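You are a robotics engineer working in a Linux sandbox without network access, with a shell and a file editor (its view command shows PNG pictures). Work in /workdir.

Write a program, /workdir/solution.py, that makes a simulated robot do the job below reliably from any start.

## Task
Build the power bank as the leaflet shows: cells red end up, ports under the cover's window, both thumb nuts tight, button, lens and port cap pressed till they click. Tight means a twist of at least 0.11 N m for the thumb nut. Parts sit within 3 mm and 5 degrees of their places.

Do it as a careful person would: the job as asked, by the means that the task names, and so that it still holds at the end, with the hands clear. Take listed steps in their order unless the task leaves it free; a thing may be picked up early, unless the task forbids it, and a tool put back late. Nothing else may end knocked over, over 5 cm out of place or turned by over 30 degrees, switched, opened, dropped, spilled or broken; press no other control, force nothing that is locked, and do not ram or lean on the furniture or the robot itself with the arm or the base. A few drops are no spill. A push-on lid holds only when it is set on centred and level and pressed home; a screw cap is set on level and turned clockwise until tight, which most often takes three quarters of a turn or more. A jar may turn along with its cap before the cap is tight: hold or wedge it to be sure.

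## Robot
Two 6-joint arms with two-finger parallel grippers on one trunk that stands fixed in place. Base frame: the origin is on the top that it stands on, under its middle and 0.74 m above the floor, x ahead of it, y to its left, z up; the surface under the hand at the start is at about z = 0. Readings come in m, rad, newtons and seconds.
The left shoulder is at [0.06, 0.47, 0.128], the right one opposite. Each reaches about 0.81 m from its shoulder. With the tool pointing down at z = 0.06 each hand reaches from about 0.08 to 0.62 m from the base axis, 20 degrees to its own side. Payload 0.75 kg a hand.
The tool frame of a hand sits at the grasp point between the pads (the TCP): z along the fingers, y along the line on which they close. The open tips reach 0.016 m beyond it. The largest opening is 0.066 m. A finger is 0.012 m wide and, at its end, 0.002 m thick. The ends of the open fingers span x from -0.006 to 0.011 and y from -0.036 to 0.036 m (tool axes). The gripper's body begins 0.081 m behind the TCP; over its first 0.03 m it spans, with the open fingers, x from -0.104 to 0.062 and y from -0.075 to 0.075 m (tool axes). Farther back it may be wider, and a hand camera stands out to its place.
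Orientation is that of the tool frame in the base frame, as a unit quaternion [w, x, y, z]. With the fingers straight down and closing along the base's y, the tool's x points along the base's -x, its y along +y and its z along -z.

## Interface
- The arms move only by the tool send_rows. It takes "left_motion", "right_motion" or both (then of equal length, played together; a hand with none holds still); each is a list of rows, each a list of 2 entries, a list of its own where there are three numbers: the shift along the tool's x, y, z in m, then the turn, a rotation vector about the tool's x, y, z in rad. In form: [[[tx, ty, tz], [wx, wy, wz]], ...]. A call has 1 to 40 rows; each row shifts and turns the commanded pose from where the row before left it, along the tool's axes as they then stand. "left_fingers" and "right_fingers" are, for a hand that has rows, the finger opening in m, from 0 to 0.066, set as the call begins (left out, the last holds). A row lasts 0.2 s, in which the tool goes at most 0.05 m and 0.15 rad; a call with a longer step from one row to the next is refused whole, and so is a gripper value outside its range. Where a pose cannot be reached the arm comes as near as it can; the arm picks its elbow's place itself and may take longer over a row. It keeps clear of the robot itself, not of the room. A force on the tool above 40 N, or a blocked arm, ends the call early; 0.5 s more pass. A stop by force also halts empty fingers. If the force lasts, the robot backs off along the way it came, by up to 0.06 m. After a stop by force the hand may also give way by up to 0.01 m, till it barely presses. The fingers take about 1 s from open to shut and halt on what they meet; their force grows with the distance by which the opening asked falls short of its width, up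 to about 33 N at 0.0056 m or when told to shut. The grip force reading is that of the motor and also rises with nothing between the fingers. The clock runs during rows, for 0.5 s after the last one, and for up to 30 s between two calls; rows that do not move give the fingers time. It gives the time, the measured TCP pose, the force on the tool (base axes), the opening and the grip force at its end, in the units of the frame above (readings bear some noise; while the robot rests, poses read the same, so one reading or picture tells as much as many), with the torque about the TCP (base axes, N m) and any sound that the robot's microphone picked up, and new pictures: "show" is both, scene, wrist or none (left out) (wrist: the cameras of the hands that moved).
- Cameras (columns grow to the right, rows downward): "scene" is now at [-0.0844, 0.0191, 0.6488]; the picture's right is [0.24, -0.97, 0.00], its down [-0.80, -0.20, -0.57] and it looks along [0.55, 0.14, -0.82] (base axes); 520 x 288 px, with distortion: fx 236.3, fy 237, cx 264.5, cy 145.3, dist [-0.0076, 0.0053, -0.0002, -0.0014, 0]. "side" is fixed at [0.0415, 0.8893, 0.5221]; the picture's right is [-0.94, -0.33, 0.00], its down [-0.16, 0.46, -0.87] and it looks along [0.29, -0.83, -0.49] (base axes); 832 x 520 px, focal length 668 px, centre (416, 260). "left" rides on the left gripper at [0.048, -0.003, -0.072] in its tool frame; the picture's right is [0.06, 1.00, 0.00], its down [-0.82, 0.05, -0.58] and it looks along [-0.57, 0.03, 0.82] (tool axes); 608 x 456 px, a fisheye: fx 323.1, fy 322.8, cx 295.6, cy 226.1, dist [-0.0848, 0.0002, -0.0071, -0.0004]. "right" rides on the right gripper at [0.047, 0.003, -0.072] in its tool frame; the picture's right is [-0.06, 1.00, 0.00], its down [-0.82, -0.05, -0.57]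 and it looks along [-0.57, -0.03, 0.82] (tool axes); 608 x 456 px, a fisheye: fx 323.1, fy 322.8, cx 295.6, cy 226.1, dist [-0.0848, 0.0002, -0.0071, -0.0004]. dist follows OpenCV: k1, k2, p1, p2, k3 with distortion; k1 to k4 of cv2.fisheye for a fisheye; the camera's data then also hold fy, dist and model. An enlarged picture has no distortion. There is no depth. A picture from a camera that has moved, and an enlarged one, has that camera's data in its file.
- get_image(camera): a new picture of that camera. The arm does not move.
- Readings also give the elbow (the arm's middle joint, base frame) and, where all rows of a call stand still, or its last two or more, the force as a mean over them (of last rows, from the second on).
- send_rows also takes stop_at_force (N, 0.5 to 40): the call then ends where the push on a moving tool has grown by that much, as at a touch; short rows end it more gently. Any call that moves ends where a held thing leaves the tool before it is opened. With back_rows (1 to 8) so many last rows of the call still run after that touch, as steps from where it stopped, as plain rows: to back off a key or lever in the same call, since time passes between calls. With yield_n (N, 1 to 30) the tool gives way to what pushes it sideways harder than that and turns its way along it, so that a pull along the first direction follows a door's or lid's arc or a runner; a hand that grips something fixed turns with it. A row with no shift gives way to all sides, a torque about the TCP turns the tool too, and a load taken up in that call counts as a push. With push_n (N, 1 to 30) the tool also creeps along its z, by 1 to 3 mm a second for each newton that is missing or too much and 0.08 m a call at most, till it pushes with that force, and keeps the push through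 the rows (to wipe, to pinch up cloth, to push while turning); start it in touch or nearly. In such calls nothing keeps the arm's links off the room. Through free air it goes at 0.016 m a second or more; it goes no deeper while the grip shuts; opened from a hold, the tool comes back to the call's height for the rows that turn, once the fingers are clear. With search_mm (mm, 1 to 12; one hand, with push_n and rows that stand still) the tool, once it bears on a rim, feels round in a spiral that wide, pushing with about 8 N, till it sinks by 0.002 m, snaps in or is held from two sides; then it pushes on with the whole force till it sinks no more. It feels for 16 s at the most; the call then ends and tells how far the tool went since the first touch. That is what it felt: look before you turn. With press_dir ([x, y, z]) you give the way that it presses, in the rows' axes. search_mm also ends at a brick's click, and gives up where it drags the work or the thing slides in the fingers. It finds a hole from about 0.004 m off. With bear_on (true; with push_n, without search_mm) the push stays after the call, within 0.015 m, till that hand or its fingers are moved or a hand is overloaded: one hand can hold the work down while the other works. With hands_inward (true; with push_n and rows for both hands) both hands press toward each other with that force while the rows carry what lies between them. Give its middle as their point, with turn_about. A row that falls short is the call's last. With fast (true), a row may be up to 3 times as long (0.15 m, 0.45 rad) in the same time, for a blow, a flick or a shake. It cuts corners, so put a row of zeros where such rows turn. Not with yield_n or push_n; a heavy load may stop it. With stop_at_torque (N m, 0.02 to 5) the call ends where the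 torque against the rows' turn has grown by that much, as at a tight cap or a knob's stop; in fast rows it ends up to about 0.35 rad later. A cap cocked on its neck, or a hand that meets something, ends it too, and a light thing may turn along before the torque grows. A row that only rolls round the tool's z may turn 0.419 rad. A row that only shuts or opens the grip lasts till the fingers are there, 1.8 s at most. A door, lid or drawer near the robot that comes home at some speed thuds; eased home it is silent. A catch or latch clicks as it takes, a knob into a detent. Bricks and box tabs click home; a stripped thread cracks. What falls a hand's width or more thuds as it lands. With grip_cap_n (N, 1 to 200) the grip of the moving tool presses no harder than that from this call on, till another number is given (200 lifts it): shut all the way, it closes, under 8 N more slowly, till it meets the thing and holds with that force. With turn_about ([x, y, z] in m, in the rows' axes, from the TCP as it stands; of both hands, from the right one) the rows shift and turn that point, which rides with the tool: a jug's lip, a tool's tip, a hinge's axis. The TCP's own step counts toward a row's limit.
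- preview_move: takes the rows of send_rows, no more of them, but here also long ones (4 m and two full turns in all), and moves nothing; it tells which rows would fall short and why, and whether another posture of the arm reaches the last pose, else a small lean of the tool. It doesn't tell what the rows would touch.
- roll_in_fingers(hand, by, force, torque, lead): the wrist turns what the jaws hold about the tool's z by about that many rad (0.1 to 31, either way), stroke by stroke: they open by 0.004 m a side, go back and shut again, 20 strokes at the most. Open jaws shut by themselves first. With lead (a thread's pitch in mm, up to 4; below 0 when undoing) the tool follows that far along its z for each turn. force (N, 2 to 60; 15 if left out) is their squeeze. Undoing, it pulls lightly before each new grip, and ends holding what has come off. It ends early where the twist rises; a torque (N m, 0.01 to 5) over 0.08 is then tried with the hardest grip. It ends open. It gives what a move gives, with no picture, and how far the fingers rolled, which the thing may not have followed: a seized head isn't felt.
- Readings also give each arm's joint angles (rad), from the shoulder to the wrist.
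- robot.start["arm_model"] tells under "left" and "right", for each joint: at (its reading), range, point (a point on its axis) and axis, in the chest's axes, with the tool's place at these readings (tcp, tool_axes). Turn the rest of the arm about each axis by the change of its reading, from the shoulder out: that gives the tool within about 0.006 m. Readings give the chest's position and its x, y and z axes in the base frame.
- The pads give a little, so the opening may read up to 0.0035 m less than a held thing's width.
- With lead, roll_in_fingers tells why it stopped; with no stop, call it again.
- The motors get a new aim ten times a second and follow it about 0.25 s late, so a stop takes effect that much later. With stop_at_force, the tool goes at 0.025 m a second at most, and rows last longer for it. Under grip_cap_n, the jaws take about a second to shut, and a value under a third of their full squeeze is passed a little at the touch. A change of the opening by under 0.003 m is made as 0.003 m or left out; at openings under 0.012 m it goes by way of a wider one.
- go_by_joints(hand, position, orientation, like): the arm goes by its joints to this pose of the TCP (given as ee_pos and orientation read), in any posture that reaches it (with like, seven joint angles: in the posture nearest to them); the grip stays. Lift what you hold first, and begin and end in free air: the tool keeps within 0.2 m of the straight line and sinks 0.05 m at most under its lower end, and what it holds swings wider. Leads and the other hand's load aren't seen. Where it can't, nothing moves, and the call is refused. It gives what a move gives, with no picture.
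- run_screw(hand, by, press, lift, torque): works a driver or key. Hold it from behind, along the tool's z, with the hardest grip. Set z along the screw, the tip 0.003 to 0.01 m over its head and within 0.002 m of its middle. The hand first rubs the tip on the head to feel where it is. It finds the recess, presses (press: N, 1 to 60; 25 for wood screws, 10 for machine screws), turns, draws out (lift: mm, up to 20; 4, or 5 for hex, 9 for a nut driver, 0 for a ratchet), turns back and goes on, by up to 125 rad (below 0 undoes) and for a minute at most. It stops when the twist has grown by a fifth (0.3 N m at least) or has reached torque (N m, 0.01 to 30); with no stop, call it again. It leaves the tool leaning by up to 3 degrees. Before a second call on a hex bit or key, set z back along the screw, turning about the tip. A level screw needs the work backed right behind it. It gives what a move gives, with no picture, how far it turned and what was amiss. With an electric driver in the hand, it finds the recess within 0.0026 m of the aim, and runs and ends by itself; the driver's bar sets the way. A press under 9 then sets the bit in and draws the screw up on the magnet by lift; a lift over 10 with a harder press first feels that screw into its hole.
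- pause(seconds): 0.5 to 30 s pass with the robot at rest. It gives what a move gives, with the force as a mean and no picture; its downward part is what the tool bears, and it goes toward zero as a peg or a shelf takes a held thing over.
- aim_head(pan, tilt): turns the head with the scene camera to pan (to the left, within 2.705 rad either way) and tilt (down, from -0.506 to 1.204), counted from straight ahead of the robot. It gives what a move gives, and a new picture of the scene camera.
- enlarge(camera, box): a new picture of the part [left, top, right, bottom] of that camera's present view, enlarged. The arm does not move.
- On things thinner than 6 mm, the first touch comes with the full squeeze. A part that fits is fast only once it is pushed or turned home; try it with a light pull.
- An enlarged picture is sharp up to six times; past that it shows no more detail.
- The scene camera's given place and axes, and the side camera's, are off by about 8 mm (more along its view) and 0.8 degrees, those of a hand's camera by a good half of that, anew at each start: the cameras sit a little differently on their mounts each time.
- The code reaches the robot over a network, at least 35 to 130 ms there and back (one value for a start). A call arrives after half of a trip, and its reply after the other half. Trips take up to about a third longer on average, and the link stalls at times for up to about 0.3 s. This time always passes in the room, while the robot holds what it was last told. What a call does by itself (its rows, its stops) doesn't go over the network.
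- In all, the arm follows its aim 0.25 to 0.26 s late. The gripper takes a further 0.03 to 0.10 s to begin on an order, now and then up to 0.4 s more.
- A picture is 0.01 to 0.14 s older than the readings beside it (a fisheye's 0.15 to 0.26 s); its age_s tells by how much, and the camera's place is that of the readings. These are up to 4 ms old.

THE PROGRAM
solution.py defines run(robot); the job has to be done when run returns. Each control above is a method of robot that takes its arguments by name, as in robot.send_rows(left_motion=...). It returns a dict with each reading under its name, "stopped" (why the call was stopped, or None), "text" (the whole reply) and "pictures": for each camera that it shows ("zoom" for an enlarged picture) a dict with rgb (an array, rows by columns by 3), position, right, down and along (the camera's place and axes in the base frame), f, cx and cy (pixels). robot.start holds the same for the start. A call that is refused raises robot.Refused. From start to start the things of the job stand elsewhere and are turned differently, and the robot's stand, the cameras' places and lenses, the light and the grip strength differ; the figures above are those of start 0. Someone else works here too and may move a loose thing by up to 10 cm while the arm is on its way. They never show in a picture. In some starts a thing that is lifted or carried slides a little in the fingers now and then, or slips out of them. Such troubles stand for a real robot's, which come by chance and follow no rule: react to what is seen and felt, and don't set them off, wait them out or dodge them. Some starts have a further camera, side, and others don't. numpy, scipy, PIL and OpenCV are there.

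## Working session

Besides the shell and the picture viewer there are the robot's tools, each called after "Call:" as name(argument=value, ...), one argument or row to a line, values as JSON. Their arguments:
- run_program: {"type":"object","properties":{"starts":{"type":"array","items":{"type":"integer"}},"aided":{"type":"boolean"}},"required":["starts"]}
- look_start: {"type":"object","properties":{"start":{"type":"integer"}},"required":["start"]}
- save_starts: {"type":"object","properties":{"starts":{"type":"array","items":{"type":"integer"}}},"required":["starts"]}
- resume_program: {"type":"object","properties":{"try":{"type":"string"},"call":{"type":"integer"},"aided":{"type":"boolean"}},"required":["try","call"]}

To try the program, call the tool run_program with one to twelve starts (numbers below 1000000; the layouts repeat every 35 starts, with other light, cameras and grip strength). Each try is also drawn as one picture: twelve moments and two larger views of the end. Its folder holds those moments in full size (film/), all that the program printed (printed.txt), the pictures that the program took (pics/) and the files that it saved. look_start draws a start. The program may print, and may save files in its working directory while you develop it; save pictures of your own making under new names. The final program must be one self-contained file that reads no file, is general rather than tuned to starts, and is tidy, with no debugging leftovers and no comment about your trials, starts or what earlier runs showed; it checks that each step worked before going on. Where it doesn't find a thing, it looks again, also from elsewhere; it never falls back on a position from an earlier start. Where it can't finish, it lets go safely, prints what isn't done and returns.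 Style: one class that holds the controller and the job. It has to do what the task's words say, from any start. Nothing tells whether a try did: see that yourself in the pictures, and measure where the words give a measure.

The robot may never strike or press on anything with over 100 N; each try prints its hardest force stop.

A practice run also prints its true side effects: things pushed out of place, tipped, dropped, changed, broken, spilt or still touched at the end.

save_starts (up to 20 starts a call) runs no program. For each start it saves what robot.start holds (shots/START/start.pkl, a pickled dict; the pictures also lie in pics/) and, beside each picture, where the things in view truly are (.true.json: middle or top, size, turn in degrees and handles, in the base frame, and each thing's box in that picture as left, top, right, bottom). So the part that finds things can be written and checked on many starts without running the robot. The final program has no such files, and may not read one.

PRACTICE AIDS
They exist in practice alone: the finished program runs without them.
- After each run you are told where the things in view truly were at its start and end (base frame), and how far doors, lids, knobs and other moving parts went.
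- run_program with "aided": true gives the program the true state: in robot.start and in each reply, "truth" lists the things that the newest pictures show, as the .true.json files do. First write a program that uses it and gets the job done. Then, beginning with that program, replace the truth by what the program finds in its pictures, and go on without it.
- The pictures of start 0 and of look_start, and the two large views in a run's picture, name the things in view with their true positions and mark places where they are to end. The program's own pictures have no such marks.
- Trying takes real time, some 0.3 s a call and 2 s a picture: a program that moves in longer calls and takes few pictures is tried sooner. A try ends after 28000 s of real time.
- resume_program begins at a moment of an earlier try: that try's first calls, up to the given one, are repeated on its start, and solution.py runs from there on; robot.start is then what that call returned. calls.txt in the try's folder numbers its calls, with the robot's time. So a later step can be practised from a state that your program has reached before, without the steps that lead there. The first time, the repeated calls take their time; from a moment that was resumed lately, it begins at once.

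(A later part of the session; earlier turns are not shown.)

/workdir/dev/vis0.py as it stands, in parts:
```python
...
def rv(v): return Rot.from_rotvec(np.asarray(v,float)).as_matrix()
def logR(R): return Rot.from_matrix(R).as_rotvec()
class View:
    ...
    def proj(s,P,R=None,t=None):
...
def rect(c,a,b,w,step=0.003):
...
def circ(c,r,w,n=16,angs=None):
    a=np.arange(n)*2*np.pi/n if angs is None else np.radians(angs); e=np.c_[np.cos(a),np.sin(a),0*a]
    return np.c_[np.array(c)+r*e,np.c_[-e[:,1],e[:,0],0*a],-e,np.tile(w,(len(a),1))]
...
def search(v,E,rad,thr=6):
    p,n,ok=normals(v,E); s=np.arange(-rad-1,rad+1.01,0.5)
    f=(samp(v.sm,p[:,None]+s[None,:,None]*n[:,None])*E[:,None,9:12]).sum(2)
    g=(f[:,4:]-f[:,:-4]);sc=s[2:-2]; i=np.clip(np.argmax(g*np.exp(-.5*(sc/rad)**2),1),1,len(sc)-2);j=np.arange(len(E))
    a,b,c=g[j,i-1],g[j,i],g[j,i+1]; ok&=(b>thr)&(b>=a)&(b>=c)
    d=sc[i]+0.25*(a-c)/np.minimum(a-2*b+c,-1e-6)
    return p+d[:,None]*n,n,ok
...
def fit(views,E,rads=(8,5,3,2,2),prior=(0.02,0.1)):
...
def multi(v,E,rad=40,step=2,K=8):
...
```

View /workdir/tmp/a.jpg

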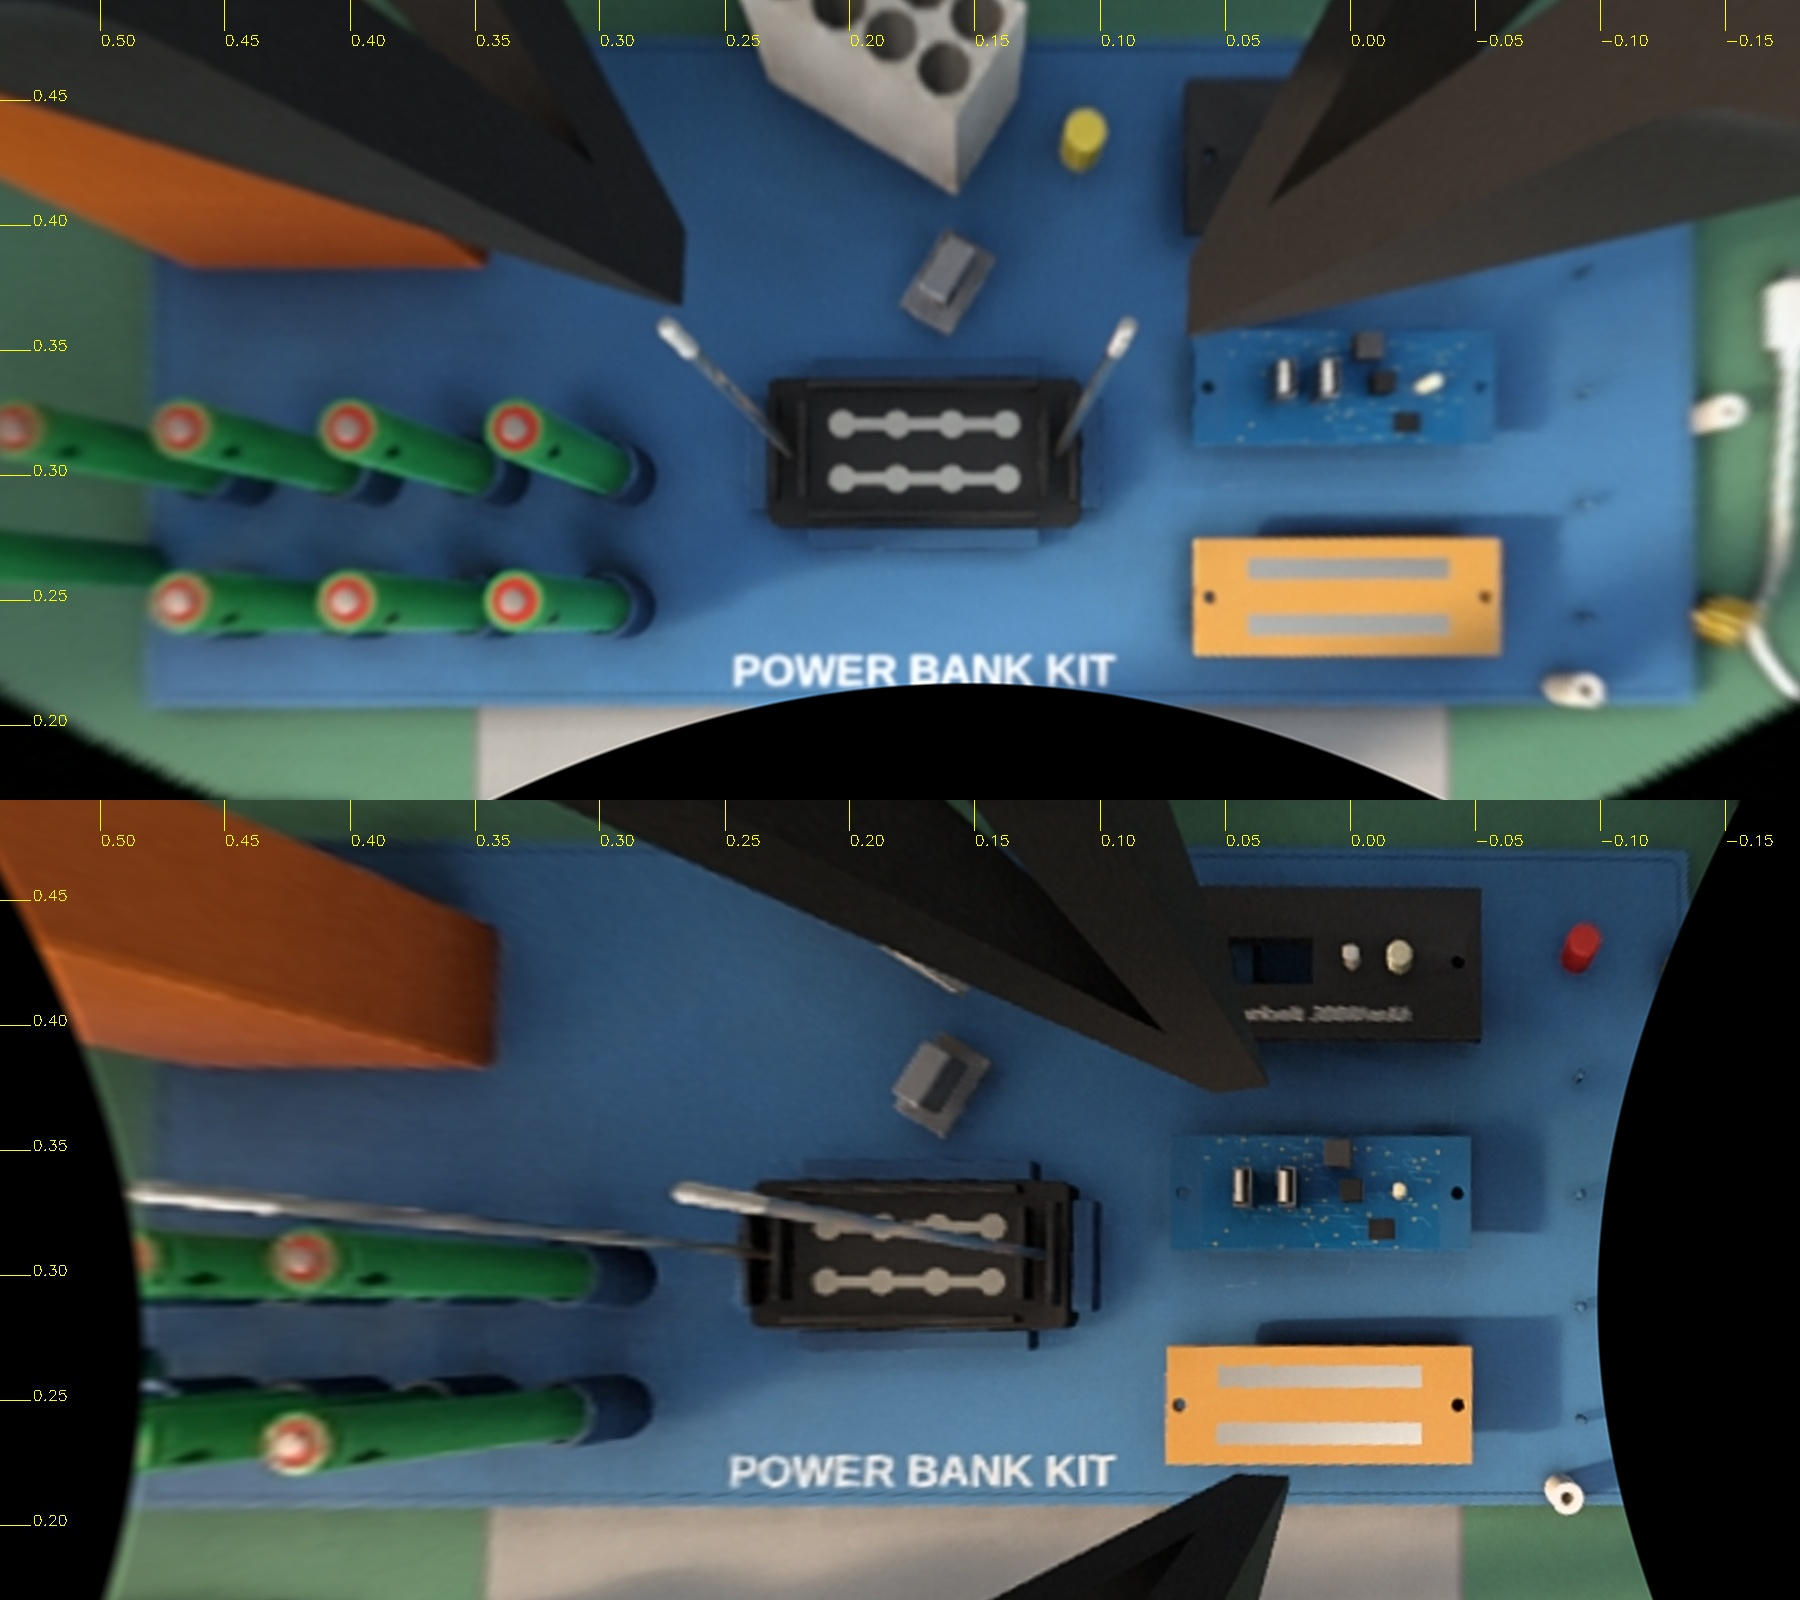

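```bash
cd /workdir; cat > dev/ba.py <<'E'
import sys;sys.path.insert(0,'/workdir/dev')
from vis0 import *; from mont import mont; import glob,pickle,os
RB=np.array([.7,0,-.7]);RG=np.array([.7,-.7,0]);L=np.ones(3)/3;BG=np.array([0,-.9,.9])
G=dict(bx=.308,by=.17,bz=.014,px=.0215,py=.0215,dr=.0055,rh=.052,rr=.002,plx=.251,ply=.01,pla=.044,plb=.114,plz=.024,ph=.052,phr=.0025,cr=.0072,cz=.073,cw=.003,cwz=.073,
 mx0=.208,mx1=.475,my0=-.138,my1=.48,mz=.008,sx=.01075,sw=.008,sl=.08,cy0=.29,cx0=.248,cx1=.3,bdx=.331,bdz=.022,bhr=.0025,cellr=.009)
def line(a,b,N,w,step=0.004):
    a,b=np.array(a,float),np.array(b,float);n=max(2,int(np.linalg.norm(b-a)/step));s=(np.arange(n)+.5)/n
    return np.c_[a+s[:,None]*(b-a),np.tile(np.r_[(b-a)/np.linalg.norm(b-a),N,w],(n,1))]
def sil(c,r,z0,z1,w,eye,n=20):
    d=eye[:2]-np.array(c);D=np.linalg.norm(d);d/=D;o=[];ca=min(r/D,.99);sa=np.sqrt(1-ca*ca)
    for sg in(1,-1):
        e=np.r_[d*ca+sg*sa*np.array([-d[1],d[0]]),0];z=np.linspace(z0,z1,n)
        o.append(np.c_[np.tile(np.array(c)+r*e[:2],(n,1)),z,np.tile(np.r_[0,0,1,-e,w],(n,1))])
    return np.vstack(o)
def model(g,eye,eye0,cells):
    E=[]
    R=rect([0,0,0],0.044,0.114,RB);R[:,0]*=g['pla']/.044;R[:,1]*=g['plb']/.114;R[:,:3]+=[g['plx'],g['ply'],g['plz']]
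    R0=rect([.251,.01,0],0.044,0.114,RB);face=((eye0-R0[:,:3])*R0[:,6:9]).sum(1)<0;R[face,2]-=0.004;E.append(R)
    for s in(1,-1):
        R=rect([0,0,0],0.008,0.08,-RB);R[:,0]*=g['sw']/.008;R[:,1]*=g['sl']/.08;R[:,:3]+=[g['plx']+s*g['sx'],g['ply'],g['plz']];E.append(R)
        E.append(circ([g['plx'],g['ply']+s*g['ph'],g['plz']],g['phr'],-np.array([1,0,0]),8))
        E.append(circ([g['bdx'],g['ply']+s*g['ph'],g['bdz']],g['bhr'],-np.array([0,0,1]),8))
        E.append(sil([g['bx'],g['by']+s*g['rh']],g['rr'],0.04,0.12,RB,eye))
    for i,j in cells:
        c=[g['cx%d'%i],g['cy0']+.05*j];E.append(circ(c+[g['cz']],g['cr'],RG));E.append(circ(c+[g['cwz']],g['cw'],np.array([-.3,.6,.6]),8))
    for i in range(4):
        for j in(-1,1): E.append(circ([g['bx']+j*g['px']/2,g['by']+(i-1.5)*g['py'],g['bz']],g['dr'],L,angs=[0,25,50,130,155,180,205,230,310,335]))
    for k,ax,sg in(('mx0',0,1),('mx1',0,-1),('my0',1,1),('my1',1,-1)):
        z=g['mz'] if (eye0[ax]-G0[k])*sg>0 else g['mz']-.008
        if ax==0: l=line([0,-.12,0],[0,.46,0],[sg,0,0],np.array([-.4,-.5,.9]),.008)
        else: l=line([.22,0,0],[.46,0,0],[0,sg,0],BG,.008)
        l[:,ax]=g[k];l[:,2]=z;E.append(l)
    return np.vstack(E)
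G0=dict(G)
def fingermask(v):
    hsv=cv2.cvtColor(cv2.GaussianBlur(v.bgr,(0,0),1.5),cv2.COLOR_BGR2HSV);return None
if __name__=='__main__':
  groups=[]
  for run in('005_start0','005_start1'):
    cells=[(0,0),(0,1),(0,2),(1,0),(1,1),(1,2),(1,3)]
    log=[l for l in json.load(open(f'runs/{run}/log.json')) if l['kind']=='pic']
    fs=sorted(glob.glob(f'runs/{run}/pics/*.png'))[4:]
    for i in range(0,50,2):
        a,b=View(fs[i]),View(fs[i+1]);E=model(G,a.t,a.t,cells)
        sc=multi(a,E);b.R,b.t=a.R,a.t;r=fit([a,b],model(G,a.t,a.t,cells),rads=(6,4,3,2))
        print(run,fs[i][-13:],int(sc),r[0],round(r[1],2),np.round((a.t-a.t0)*1000,1),np.round(np.degrees(logR(a.R@a.R0.T)),2),np.round(r[2][:3]*1000,2),flush=True)
        groups.append(dict(files=fs[i:i+2],R=a.R,t=a.t,log=log[i],cells=cells,run=run,sd=r[2]))
  pickle.dump(groups,open('tmp/groups.pkl','wb'))
E
time python3 dev/ba.py
```

```text
005_start0 /003_left.png 7971 259 0.26 [ 5.  -1.  -1.1] [ 1.43 -0.66 -2.52] [0.13 0.16 0.12]
005_start0 /007_left.png 13920 488 0.22 [ 4.2 -1.3 -1.8] [ 0.8  -1.   -2.39] [0.11 0.11 0.08]
005_start0 /010_left.png 7502 255 0.26 [ 2.1 -2.5 -2.2] [ 0.95 -1.45 -2.54] [0.16 0.17 0.11]
005_start0 /013_left.png 3238 153 0.13 [ 2.3 -3.7 -4.1] [ 0.7  -1.28 -2.01] [0.2  0.23 0.14]
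005_start0 /017_left.png 9480 392 0.25 [ 2.  -1.5 -1.8] [-0.04 -1.2  -2.55] [0.1  0.15 0.09]
005_start0 /020_left.png 8921 397 0.2 [ 1.5 -4.3 -2.4] [ 0.22 -1.32 -2.18] [0.12 0.17 0.1 ]
005_start0 /023_left.png 8853 475 0.24 [ 0.8 -5.9 -0.6] [ 0.43 -1.3  -2.46] [0.19 0.15 0.13]
005_start0 /027_left.png 10492 485 0.22 [ 0.3 -5.3  0.4] [ 0.49 -1.52 -2.5 ] [0.09 0.13 0.12]
005_start0 /030_left.png 13419 448 0.19 [ 2.6 -3.4 -0.4] [ 0.78 -0.99 -2.53] [0.1  0.08 0.13]
005_start0 /033_left.png 8512 337 0.23 [ 6.6 -3.1 -3.6] [ 0.56 -0.04 -2.39] [0.26 0.13 0.11]
005_start0 /037_left.png 10290 432 0.21 [ 1.2 -4.2 -1.5] [-0.04 -1.44 -2.4 ] [0.24 0.14 0.18]
005_start0 /040_left.png 15343 587 0.23 [ 3.2 -1.7 -1.5] [ 0.74 -1.28 -2.67] [0.11 0.08 0.09]
005_start0 /044_left.png 6577 313 0.44 [ 2.4 -0.2 -1. ] [ 0.79 -0.94 -2.64] [0.11 0.16 0.13]
005_start0 /047_left.png 7585 359 0.32 [ 0.  -0.2 -0.1] [ 0.81 -1.16 -2.55] [0.11 0.16 0.13]
005_start0 /050_left.png 8261 353 0.24 [ 0.  -1.3 -1.2] [ 0.86 -1.11 -2.61] [0.1  0.11 0.13]
005_start0 /054_left.png 4458 193 0.36 [ 0.7  1.1 -1.2] [ 1.47 -0.81 -2.71] [0.13 0.12 0.15]
005_start0 /057_left.png 4374 189 0.23 [ 0.9 -0.3 -3.4] [ 1.69 -0.54 -2.57] [0.26 0.16 0.1 ]
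005_start0 062_right.png 8527 349 0.21 [-6.2  4.3 -8.6] [-0.08 -4.4   3.61] [0.21 0.33 0.26]
005_start0 065_right.png 3452 159 0.22 [-6.8  3.5 -9. ] [ 0.03 -4.14  3.22] [0.18 0.22 0.16]
005_start0 069_right.png 9265 406 0.27 [-7.9  5.5 -5.6] [-0.15 -3.75  3.86] [0.11 0.16 0.11]
005_start0 072_right.png 7580 233 0.18 [-7.   2.8 -4. ] [-0.37 -3.53  4.72] [0.13 0.1  0.19]
005_start0 075_right.png 1333 45 0.3 [ 18.3 -17.6  -1.6] [2.73 1.23 7.56] [0.98 0.5  0.64]
005_start0 079_right.png 6712 669 0.22 [ 1.3  5.8 -3.3] [ 0.82 -3.75  3.96] [0.12 0.07 0.09]
005_start0 082_right.png 11711 554 0.34 [-1.8  7.3 -4.2] [ 1.04 -3.09  2.94] [0.14 0.14 0.08]
005_start0 086_right.png 2149 83 0.14 [-9.2  1.3 -3.1] [ 2.52 -3.58  3.94] [0.46 0.82 0.18]
005_start1 /003_left.png 9452 330 0.27 [ 6.3  3.1 -5.9] [-2.36  2.87  0.45] [0.22 0.13 0.11]
005_start1 /007_left.png 14657 541 0.2 [ 7.7  5.3 -5.7] [-1.81  3.71  0.37] [0.11 0.1  0.07]
005_start1 /010_left.png 8952 334 0.28 [ 6.9  5.5 -5.1] [-1.73  3.34  0.5 ] [0.09 0.14 0.09]
005_start1 /013_left.png 2817 140 0.18 [ 9.9  6.4 -6.5] [-1.2   3.87 -0.21] [0.2  0.22 0.12]
005_start1 /017_left.png 9434 418 0.14 [ 8.3  6.5 -5.1] [-0.88  3.94  0.64] [0.08 0.14 0.06]
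005_start1 /020_left.png 9450 496 0.15 [ 8.7  3.  -6.9] [-0.41  3.65  0.05] [0.13 0.15 0.08]
005_start1 /023_left.png 8883 510 0.25 [ 3.6 -0.8 -8.1] [-0.36  2.66  0.54] [0.14 0.16 0.14]
005_start1 /027_left.png 10823 504 0.22 [ 1.6 -0.3 -7.4] [-0.5   2.27  0.94] [0.08 0.13 0.1 ]
005_start1 /030_left.png 12882 463 0.18 [  1.8  -2.2 -10. ] [-1.49  2.22  1.06] [0.08 0.07 0.11]
005_start1 /034_left.png 8856 361 0.26 [  7.7   0.1 -11.8] [-1.5   3.25  0.53] [0.22 0.14 0.13]
005_start1 /037_left.png 10160 425 0.22 [ 1.6 -0.6 -9.9] [-0.66  2.63  0.9 ] [0.28 0.13 0.18]
005_start1 /041_left.png 15712 623 0.21 [ 6.9  4.8 -5.6] [-1.24  3.76  0.36] [0.09 0.08 0.07]
005_start1 /044_left.png 6630 321 0.31 [ 3.5  7.5 -5. ] [-1.99  3.41  0.61] [0.11 0.13 0.09]
005_start1 /047_left.png 7617 346 0.28 [-0.7  7.5 -5.1] [-2.59  2.64  0.68] [0.1  0.14 0.11]
005_start1 /051_left.png 8203 362 0.3 [-0.1  7.8 -6.1] [-2.19  2.88  0.75] [0.1  0.13 0.12]
005_start1 /054_left.png 4597 206 0.25 [-1.2  6.1 -4.9] [-3.46  1.77  0.9 ] [0.11 0.11 0.13]
005_start1 /058_left.png 4016 167 0.37 [ 0.7  6.8 -7. ] [-3.06  2.43  0.69] [0.22 0.22 0.22]
005_start1 063_right.png 10301 376 0.17 [-0.4 -2.4  1.6] [2.61 2.35 1.54] [0.23 0.35 0.29]
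005_start1 066_right.png 3337 151 0.15 [ 1.5 -7.1  1.9] [2.86 2.58 1.94] [0.19 0.23 0.15]
005_start1 069_right.png 9658 415 0.26 [ 1.3 -2.3  5.5] [1.95 3.14 1.08] [0.12 0.14 0.08]
005_start1 073_right.png 7562 208 0.16 [-0.3 -3.9  2. ] [3.24 2.14 0.6 ] [0.11 0.14 0.07]
005_start1 076_right.png 2093 78 0.18 [ 0.4 -3.8  1.6] [3.12 2.03 0.84] [0.16 0.25 0.1 ]
005_start1 080_right.png 12814 605 0.3 [ 5.  -2.8  1.3] [1.99 3.42 1.27] [0.13 0.08 0.1 ]
005_start1 083_right.png 11536 459 0.34 [ 5.8 -3.7  4.4] [2.83 3.16 2.19] [0.17 0.19 0.13]
005_start1 087_right.png 2152 79 0.21 [ 1.4 -4.5  4.2] [3.88 2.43 0.51] [0.45 0.99 0.19]
real	0m15.838s
user	0m15.576s
sys	0m0.698s
```

```bash
cd /workdir; cat > dev/ba2.py <<'E'
import sys;sys.path.insert(0,'/workdir/dev')
from ba import *
groups=[g for g in pickle.load(open('tmp/groups.pkl','rb')) if g['sd'][:3].max()<0.0004]
for g in groups:
    g['v']=[View(f) for f in g['files']]
    for v in g['v']: v.R,v.t=g['R'],g['t']; v.img=None; v.img=v.sm
fixed=['plx','ply','plz','cx0']
keys=[k for k in G if k not in fixed]
cams=sorted({(g['run'],g['log']['hand']) for g in groups})
K={c:np.zeros(6) for c in cams}  # df/f wide, dcx, dcy wide ; same for zoom
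for g in groups:
    for v in g['v']: v.f0,v.c0=v.f.copy(),v.c.copy()
def setk(g,k):
    a,b=g['v'];a.f=a.f0*(1+k[0]);a.c=a.c0+k[1:3]*100;b.f=b.f0*(1+k[3]);b.c=b.c0+k[4:6]*100
useK=len(sys.argv)>1
for it,rad in enumerate((4,3,2,2,1.5,1.5)):
    n=len(keys)+6*len(cams);H=np.zeros((n,n));b=np.zeros(n);store=[];allr=[]
    for g in groups:
        ck=(g['run'],g['log']['hand']);setk(g,K[ck])
        v0=g['v'][0];E=model(G,v0.t,v0.t0,g['cells']);obs=[search(v,E,rad*min(1.5,v.f[0]/323),thr=12) for v in g['v']]
        def res(E,x): return np.concatenate([((v.proj(E[ok,:3],rv(x[3:])@v.R,v.t+x[:3])-q[ok])*nn[ok]).sum(1) for v,(q,nn,ok) in zip(g['v'],obs)])
        z=np.zeros(6);r=res(E,z);allr.append(r)
        Jc=np.stack([(res(E,z+1e-6*e)-r)/1e-6 for e in np.eye(6)],1);Jg=np.zeros((len(r),n))
        for i,k in enumerate(keys): Jg[:,i]=(res(model({**G,k:G[k]+1e-6},v0.t,v0.t0,g['cells']),z)-r)/1e-6
        for i in range(6):
            setk(g,K[ck]+1e-6*np.eye(6)[i]);Jg[:,len(keys)+6*cams.index(ck)+i]=(res(E,z)-r)/1e-6
        setk(g,K[ck])
        w=1/(1+(r/(rad/5))**2);A=Jc.T@(Jc*w[:,None]);B=Jc.T@(Jg*w[:,None]);c=Jc.T@(w*r);Ai=np.linalg.inv(A)
        H+=Jg.T@(Jg*w[:,None])-B.T@Ai@B;b+=Jg.T@(w*r)-B.T@Ai@c;store.append((Ai,B,c))
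    H+=np.diag([1e4]*len(keys)+[1e2 if useK else 1e14]*6*len(cams));i=keys.index('plb');H[i,i]+=0
    i=keys.index('cy0');H[i,i]+=1e12
    x=-np.linalg.solve(H,b)
    for i,k in enumerate(keys): G[k]+=x[i]
    for i,c in enumerate(cams): K[c]+=x[len(keys)+6*i:][:6]
    for g,(Ai,B,c) in zip(groups,store):
        y=-Ai@(c+B@x)
        for v in g['v']: v.R,v.t=rv(y[3:])@v.R,v.t+y[:3]
    print(it,np.median(abs(np.concatenate(allr))))
sd=np.sqrt(np.diag(np.linalg.inv(H)))*.3
print(' '.join(f'{k}={G[k]*1000:.2f}({s*1000:.2f})' for k,s in zip(keys,sd)))
for c in cams: print(c,np.round(K[c]*100,2))
for g in groups:
    g['R'],g['t'],g['R0'],g['t0']=g['v'][0].R,g['v'][0].t,g['v'][0].R0,g['v'][0].t0;del g['v']
pickle.dump((groups,G),open('tmp/groups2%s.pkl'%('k' if useK else ''),'wb'))
E
time python3 dev/ba2.py; python3 dev/ba2.py k
```

```text
0 0.33908909358814543
1 0.1683846098923505
2 0.13222871751906273
3 0.1292330570358235
4 0.12204769517797963
5 0.12025605435446551
bx=307.99(0.01) by=169.99(0.02) bz=16.01(0.03) px=21.22(0.01) py=21.21(0.00) dr=5.10(0.00) rh=52.05(0.02) rr=1.97(0.00) pla=43.94(0.01) plb=113.98(0.02) ph=52.01(0.01) phr=2.45(0.01) cr=6.99(0.00) cz=72.07(0.04) cw=3.59(0.01) cwz=72.85(0.04) mx0=208.17(0.02) mx1=477.61(0.04) my0=-139.92(0.04) my1=479.75(0.07) mz=7.02(0.04) sx=10.61(0.00) sw=8.17(0.00) sl=76.22(0.02) cy0=290.00(0.00) cx1=300.02(0.01) bdx=330.91(0.02) bdz=21.82(0.03) bhr=2.47(0.01) cellr=9.00(3.00)
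('005_start0', 'left') [ 0. -0. -0. -0.  0.  0.]
('005_start0', 'right') [-0. -0. -0.  0.  0.  0.]
('005_start1', 'left') [ 0. -0. -0. -0.  0.  0.]
('005_start1', 'right') [ 0. -0. -0. -0.  0.  0.]
0 0.33908909358814543
1 0.14947373111640097
2 0.11445455786234199
3 0.11207211172239828
4 0.10842824249591003
5 0.10676757973432885
bx=308.00(0.01) by=170.00(0.02) bz=16.07(0.03) px=21.21(0.01) py=21.20(0.00) dr=5.10(0.00) rh=52.04(0.02) rr=1.97(0.00) pla=43.95(0.01) plb=114.07(0.02) ph=52.04(0.01) phr=2.44(0.01) cr=6.99(0.00) cz=72.19(0.04) cw=3.60(0.01) cwz=73.04(0.04) mx0=208.16(0.02) mx1=477.66(0.04) my0=-139.95(0.04) my1=479.79(0.06) mz=7.02(0.04) sx=10.61(0.00) sw=8.18(0.00) sl=76.28(0.02) cy0=290.00(0.00) cx1=300.06(0.01) bdx=330.92(0.02) bdz=21.83(0.03) bhr=2.46(0.01) cellr=9.00(3.00)
('005_start0', 'left') [0.1  0.49 0.56 0.1  1.51 1.7 ]
('005_start0', 'right') [0.06 0.65 0.25 0.06 2.15 0.78]
('005_start1', 'left') [0.02 0.5  0.43 0.   1.61 1.36]
('005_start1', 'right') [0.14 0.16 0.38 0.02 0.81 1.17]
real	0m41.101s
user	1m1.068s
sys	0m0.606s
```

```bash
cd /workdir; cat > dev/kin0.py <<'E'
import sys;sys.path.insert(0,'/workdir/dev')
from vis0 import *; import pickle
from scipy.optimize import least_squares
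def Rx(a): return rv([a,0,0])
def Ry(a): return rv([0,a,0])
def Rz(a): return rv([0,0,a])
def fk(q,hand,p,full=False):
    # q: 6 joints ; p: params
    sg=1 if hand=='left' else -1
    o=np.array([p[0],sg*p[1],p[2]]);R=Rz(-sg*q[0]);ax=[np.array([0,0,-sg])];pts=[o.copy()]
    R=R@Ry(q[1]);ax.append(R[:,1]);pts.append(o.copy());o=o+R@[p[3],0,p[4]]
    R=R@Ry(q[2]);ax.append(R[:,1]);pts.append(o.copy());R=R@Ry(-np.pi/2)
    ax.append(-sg*R[:,0]);o=o+R@[p[5],0,0];pts.append(o.copy());R=R@Rx(-sg*q[3])
    ax.append(R[:,1]);pts.append(o.copy());R=R@Ry(q[4]);ax.append(-sg*R[:,0]);pts.append(o.copy());R=R@Rx(-sg*q[5]);o=o+R@[p[6],0,0]
    R=R@np.array([[0,0,1],[0,1,0],[-1,0,0]])
    return (o,R,np.array(ax),np.array(pts)) if full else (o,R)
def q2R(q): return Rot.from_quat([q[1],q[2],q[3],q[0]]).as_matrix()
P0=np.array([.06,.47,.128,.06,.3,.3,.2])
if __name__=='__main__':
    logs=[l for r in('005_start0','005_start1') for l in json.load(open(f'runs/{r}/log.json')) if l['kind']=='move']
    def res(p):
        o=[]
        for l in logs:
            h=l['hand'];q=np.delete(l[h+'_joint angles'],2);t,R=fk(q,h,p)
            o.append(np.r_[t-l[h+'_ee_pos'],logR(R@q2R(l[h+'_orientation']).T)*.2])
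        return np.array(o)
    s=least_squares(lambda p:res(p).ravel(),P0);print(s.x,res(s.x).std(0)*1000,res(s.x).mean(0)*1000,res(P0).std(0)*1000)
    for l in logs[:40]:
        h=l['hand'];print(h,np.round((np.array(l[h+'_ee_pos'])-l['cmd'][0])*1000,1),np.round(np.degrees(logR(q2R(l[h+'_orientation'])@np.array(l['cmd'][1]).T)),2),l[h+'_joint angles'],l[h+'_ft_force'])
E
python3 dev/kin0.py
```

```text
[0.06013703 0.46984355 0.12667612 0.05951236 0.29993442 0.29984186
 0.19841698] [0.28114781 0.25653545 0.30224543 0.25653173 0.28195929 0.28090864] [-4.90096179e-11 -3.52084641e-02 -3.55991331e-10 -1.57996289e-02
  9.59743428e-02 -1.35873303e-02] [0.30118898 0.41720044 0.33903678 0.25653173 0.28195929 0.28090864]
right [ 2.7  2.  -1.5] [0.   0.46 0.  ] [0.78, -0.143, 0.0, 1.665, 0.005, 1.627, 0.778] [8.7, 9.1, 6.9]
left [ 0.3 -1.3 -4.4] [0.34 0.92 0.23] [0.48, -0.161, 0.0, 1.859, 0.002, 1.461, 0.482] [10.8, -6.7, 3.6]
left [-1.5  2.2  0. ] [-0.23 -0.23  0.11] [0.784, 0.066, 0.0, 1.583, 0.0, 1.489, 0.785] [-9.5, 10.8, -5.6]
left [-0.4  4.7 -0.2] [0.23 0.23 0.11] [0.794, 0.246, 0.0, 1.442, 0.0, 1.461, 0.796] [-10.0, 11.8, -3.4]
left [-0.1  2.   0.7] [ 0.11 -0.11  0.11] [0.981, 0.716, 0.0, 0.738, -0.002, 1.689, 0.983] [-14.1, 22.4, -8.5]
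left [  2.    0.3 -17.1] [1.95 0.69 0.11] [1.114, 0.571, 0.0, 1.152, -0.003, 1.454, 1.115] [10.6, -21.1, 0.6]
left [  1.4   0.1 -16.1] [1.95 0.81 0.44] [1.115, 0.557, 0.0, 0.972, -0.003, 1.649, 0.337] [-1.1, 4.3, -7.3]
left [  0.6  -2.7 -10.9] [1.62 0.49 0.16] [1.021, 0.3, 0.0, 1.365, -0.007, 1.504, -0.55] [8.8, -16.5, 4.0]
left [-0.8 -2.8 -7.8] [1.3  0.65 0.16] [0.941, 0.138, 0.0, 1.653, -0.005, 1.377, -0.628] [8.5, -13.3, 2.3]
left [-0.2 -2.6 -4. ] [ 0.49  0.65 -0.  ] [0.644, -0.194, 0.0, 2.028, -0.002, 1.321, -0.925] [10.5, -8.7, 2.9]
left [-0.8  1.8  0.5] [-0.08 -0.24  0.16] [0.7, 0.199, 0.0, 1.473, -0.002, 1.468, -0.869] [-10.5, 9.8, -5.7]
left [ 1.2 -1.3 -5.7] [0.89 0.41 0.16] [1.037, -0.115, 0.0, 1.883, -0.002, 1.391, -0.532] [7.4, -11.5, 3.0]
left [-2.4  0.8  1. ] [ 0.11 -0.23 -0.11] [0.939, 0.084, 0.0, 1.557, -0.003, 1.501, 0.935] [-2.1, 1.8, 0.6]
left [ 0.4 -2.4 -5.4] [ 1.01  0.54 -0.33] [0.871, 0.019, 0.0, 1.728, -0.003, 1.414, 1.649] [9.4, -11.0, 3.6]
left [ 0.5 -1.5 -5. ] [ 0.81  0.32 -0.4 ] [0.831, -0.035, 0.0, 1.791, -0.005, 1.4, 2.395] [8.5, -9.8, 2.3]
left [-1.7  4.   1.9] [ 0.08 -0.24 -0.16] [0.932, 0.093, 0.0, 1.677, -0.005, 1.368, 2.501] [-7.3, 11.2, -3.5]
left [ 1.7 -2.6 -1.6] [-0.16  0.   -0.16] [0.452, -0.305, 0.0, 2.124, 0.002, 1.321, 2.019] [10.0, -6.9, 0.9]
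left [-4.   1.6  1.6] [-0.32 -0.32 -0.08] [0.489, 0.002, 0.0, 1.724, 0.002, 1.407, 2.056] [-11.1, 6.7, -4.8]
left [ 1.7 -1.7 -0.8] [-0.34 -0.11  0.11] [0.354, -0.51, 0.0, 1.979, 0.005, 1.669, 0.354] [9.3, -5.3, 5.3]
right [-1.8 -4.1  4.1] [0.46 0.11 0.  ] [0.965, 0.204, 0.0, 1.386, 0.007, 1.546, 0.963] [-8.4, -12.8, -4.7]
right [-1.3 -2.8  5.4] [ 0.57 -0.11  0.11] [0.979, 0.696, 0.0, 0.757, 0.005, 1.679, 0.979] [-15.0, -23.6, -9.2]
right [  1.5   0.2 -12.6] [-1.26  0.69 -0.  ] [1.114, 0.559, 0.0, 1.159, 0.002, 1.449, 1.112] [11.1, 20.8, 3.1]
right [-2.1  0.4 -7.5] [-0.69  0.57 -0.  ] [1.038, 0.344, 0.0, 1.632, 0.003, 1.183, 1.037] [7.9, 14.3, -0.3]
right [-2.6 -1.2  5.4] [ 0.57 -0.34  0.11] [0.89, 0.452, 0.0, 1.414, 0.003, 1.265, 0.888] [-10.8, -12.6, -2.7]
right [  0.4  -2.9 -11.5] [-1.13  0.65 -0.49] [1.066, 0.445, 0.0, 1.243, 0.0, 1.477, -0.497] [-2.0, -4.0, -8.5]
right [  1.4 -21.5   4.5] [ 7.01 -0.04 -0.24] [1.148, 0.948, 0.0, 0.3, -0.11, 2.098, -0.464] [-6.2, -15.3, -2.9]
right [ -0.9 -20.5 -19.3] [ 5.76  0.73 -0.  ] [0.958, 0.187, 0.0, 1.663, 0.072, 1.216, 2.505] [6.0, 6.3, -2.3]
right [  0.6 -28.9 -27.9] [ 6.65  0.11 -0.34] [0.778, -0.159, 0.0, 1.775, 0.086, 1.449, 0.775] [8.3, 9.6, 4.0]
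right [  0.1 -29.6 -28.1] [ 6.54  0.11 -0.34] [0.778, -0.162, 0.0, 1.777, 0.086, 1.449, 0.775] [8.0, 9.7, 3.0]
right [ -0.6 -30.6 -28.1] [ 6.31  0.34 -0.34] [0.778, -0.162, 0.0, 1.778, 0.084, 1.456, 0.775] [3.4, 4.5, -0.7]
right [ -0.2 -31.3 -28.2] [ 6.31  0.34 -0.34] [0.775, -0.164, 0.0, 1.778, 0.086, 1.454, 0.773] [6.8, 8.7, 4.0]
right [ -0.3 -31.6 -28.2] [ 6.31  0.34 -0.34] [0.775, -0.164, 0.0, 1.78, 0.086, 1.454, 0.773] [6.6, 7.9, 3.2]
right [ -0.4 -31.8 -28.3] [ 6.42  0.34 -0.34] [0.775, -0.166, 0.0, 1.782, 0.086, 1.454, 0.773] [6.6, 7.5, 3.2]
right [-2.3 -2.9  0.2] [-0.23 -0.46  0.34] [0.789, -0.171, 0.0, 1.689, -0.007, 1.621, 0.782] [-7.0, -7.0, -7.8]
left [ 1.9 -0.3 -2.7] [0.46 0.69 0.  ] [0.476, -0.159, 0.0, 1.852, -0.002, 1.464, 0.476] [11.6, -5.2, 3.8]
left [-0.7  1.3  0.6] [ 0.34 -0.11  0.  ] [0.787, 0.075, 0.0, 1.573, -0.003, 1.497, 0.787] [-8.0, 10.0, -5.3]
left [-0.4  3.1 -0.1] [0.57 0.23 0.  ] [0.799, 0.253, 0.0, 1.431, -0.005, 1.468, 0.799] [-9.6, 11.9, -4.1]
left [ 2.4  1.6 -1.2] [ 0.57 -0.11  0.  ] [0.979, 0.731, 0.0, 0.716, -0.007, 1.702, 0.977] [-14.6, 22.4, -7.7]
left [  2.1   1.  -18.4] [2.41 0.69 0.  ] [1.115, 0.576, 0.0, 1.15, -0.007, 1.459, 1.115] [10.2, -19.9, 0.9]
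left [  1.7   0.6 -19.2] [2.41 0.74 0.18] [1.115, 0.56, 0.0, 0.977, -0.007, 1.648, 0.332] [-1.6, 2.4, -7.8]
```

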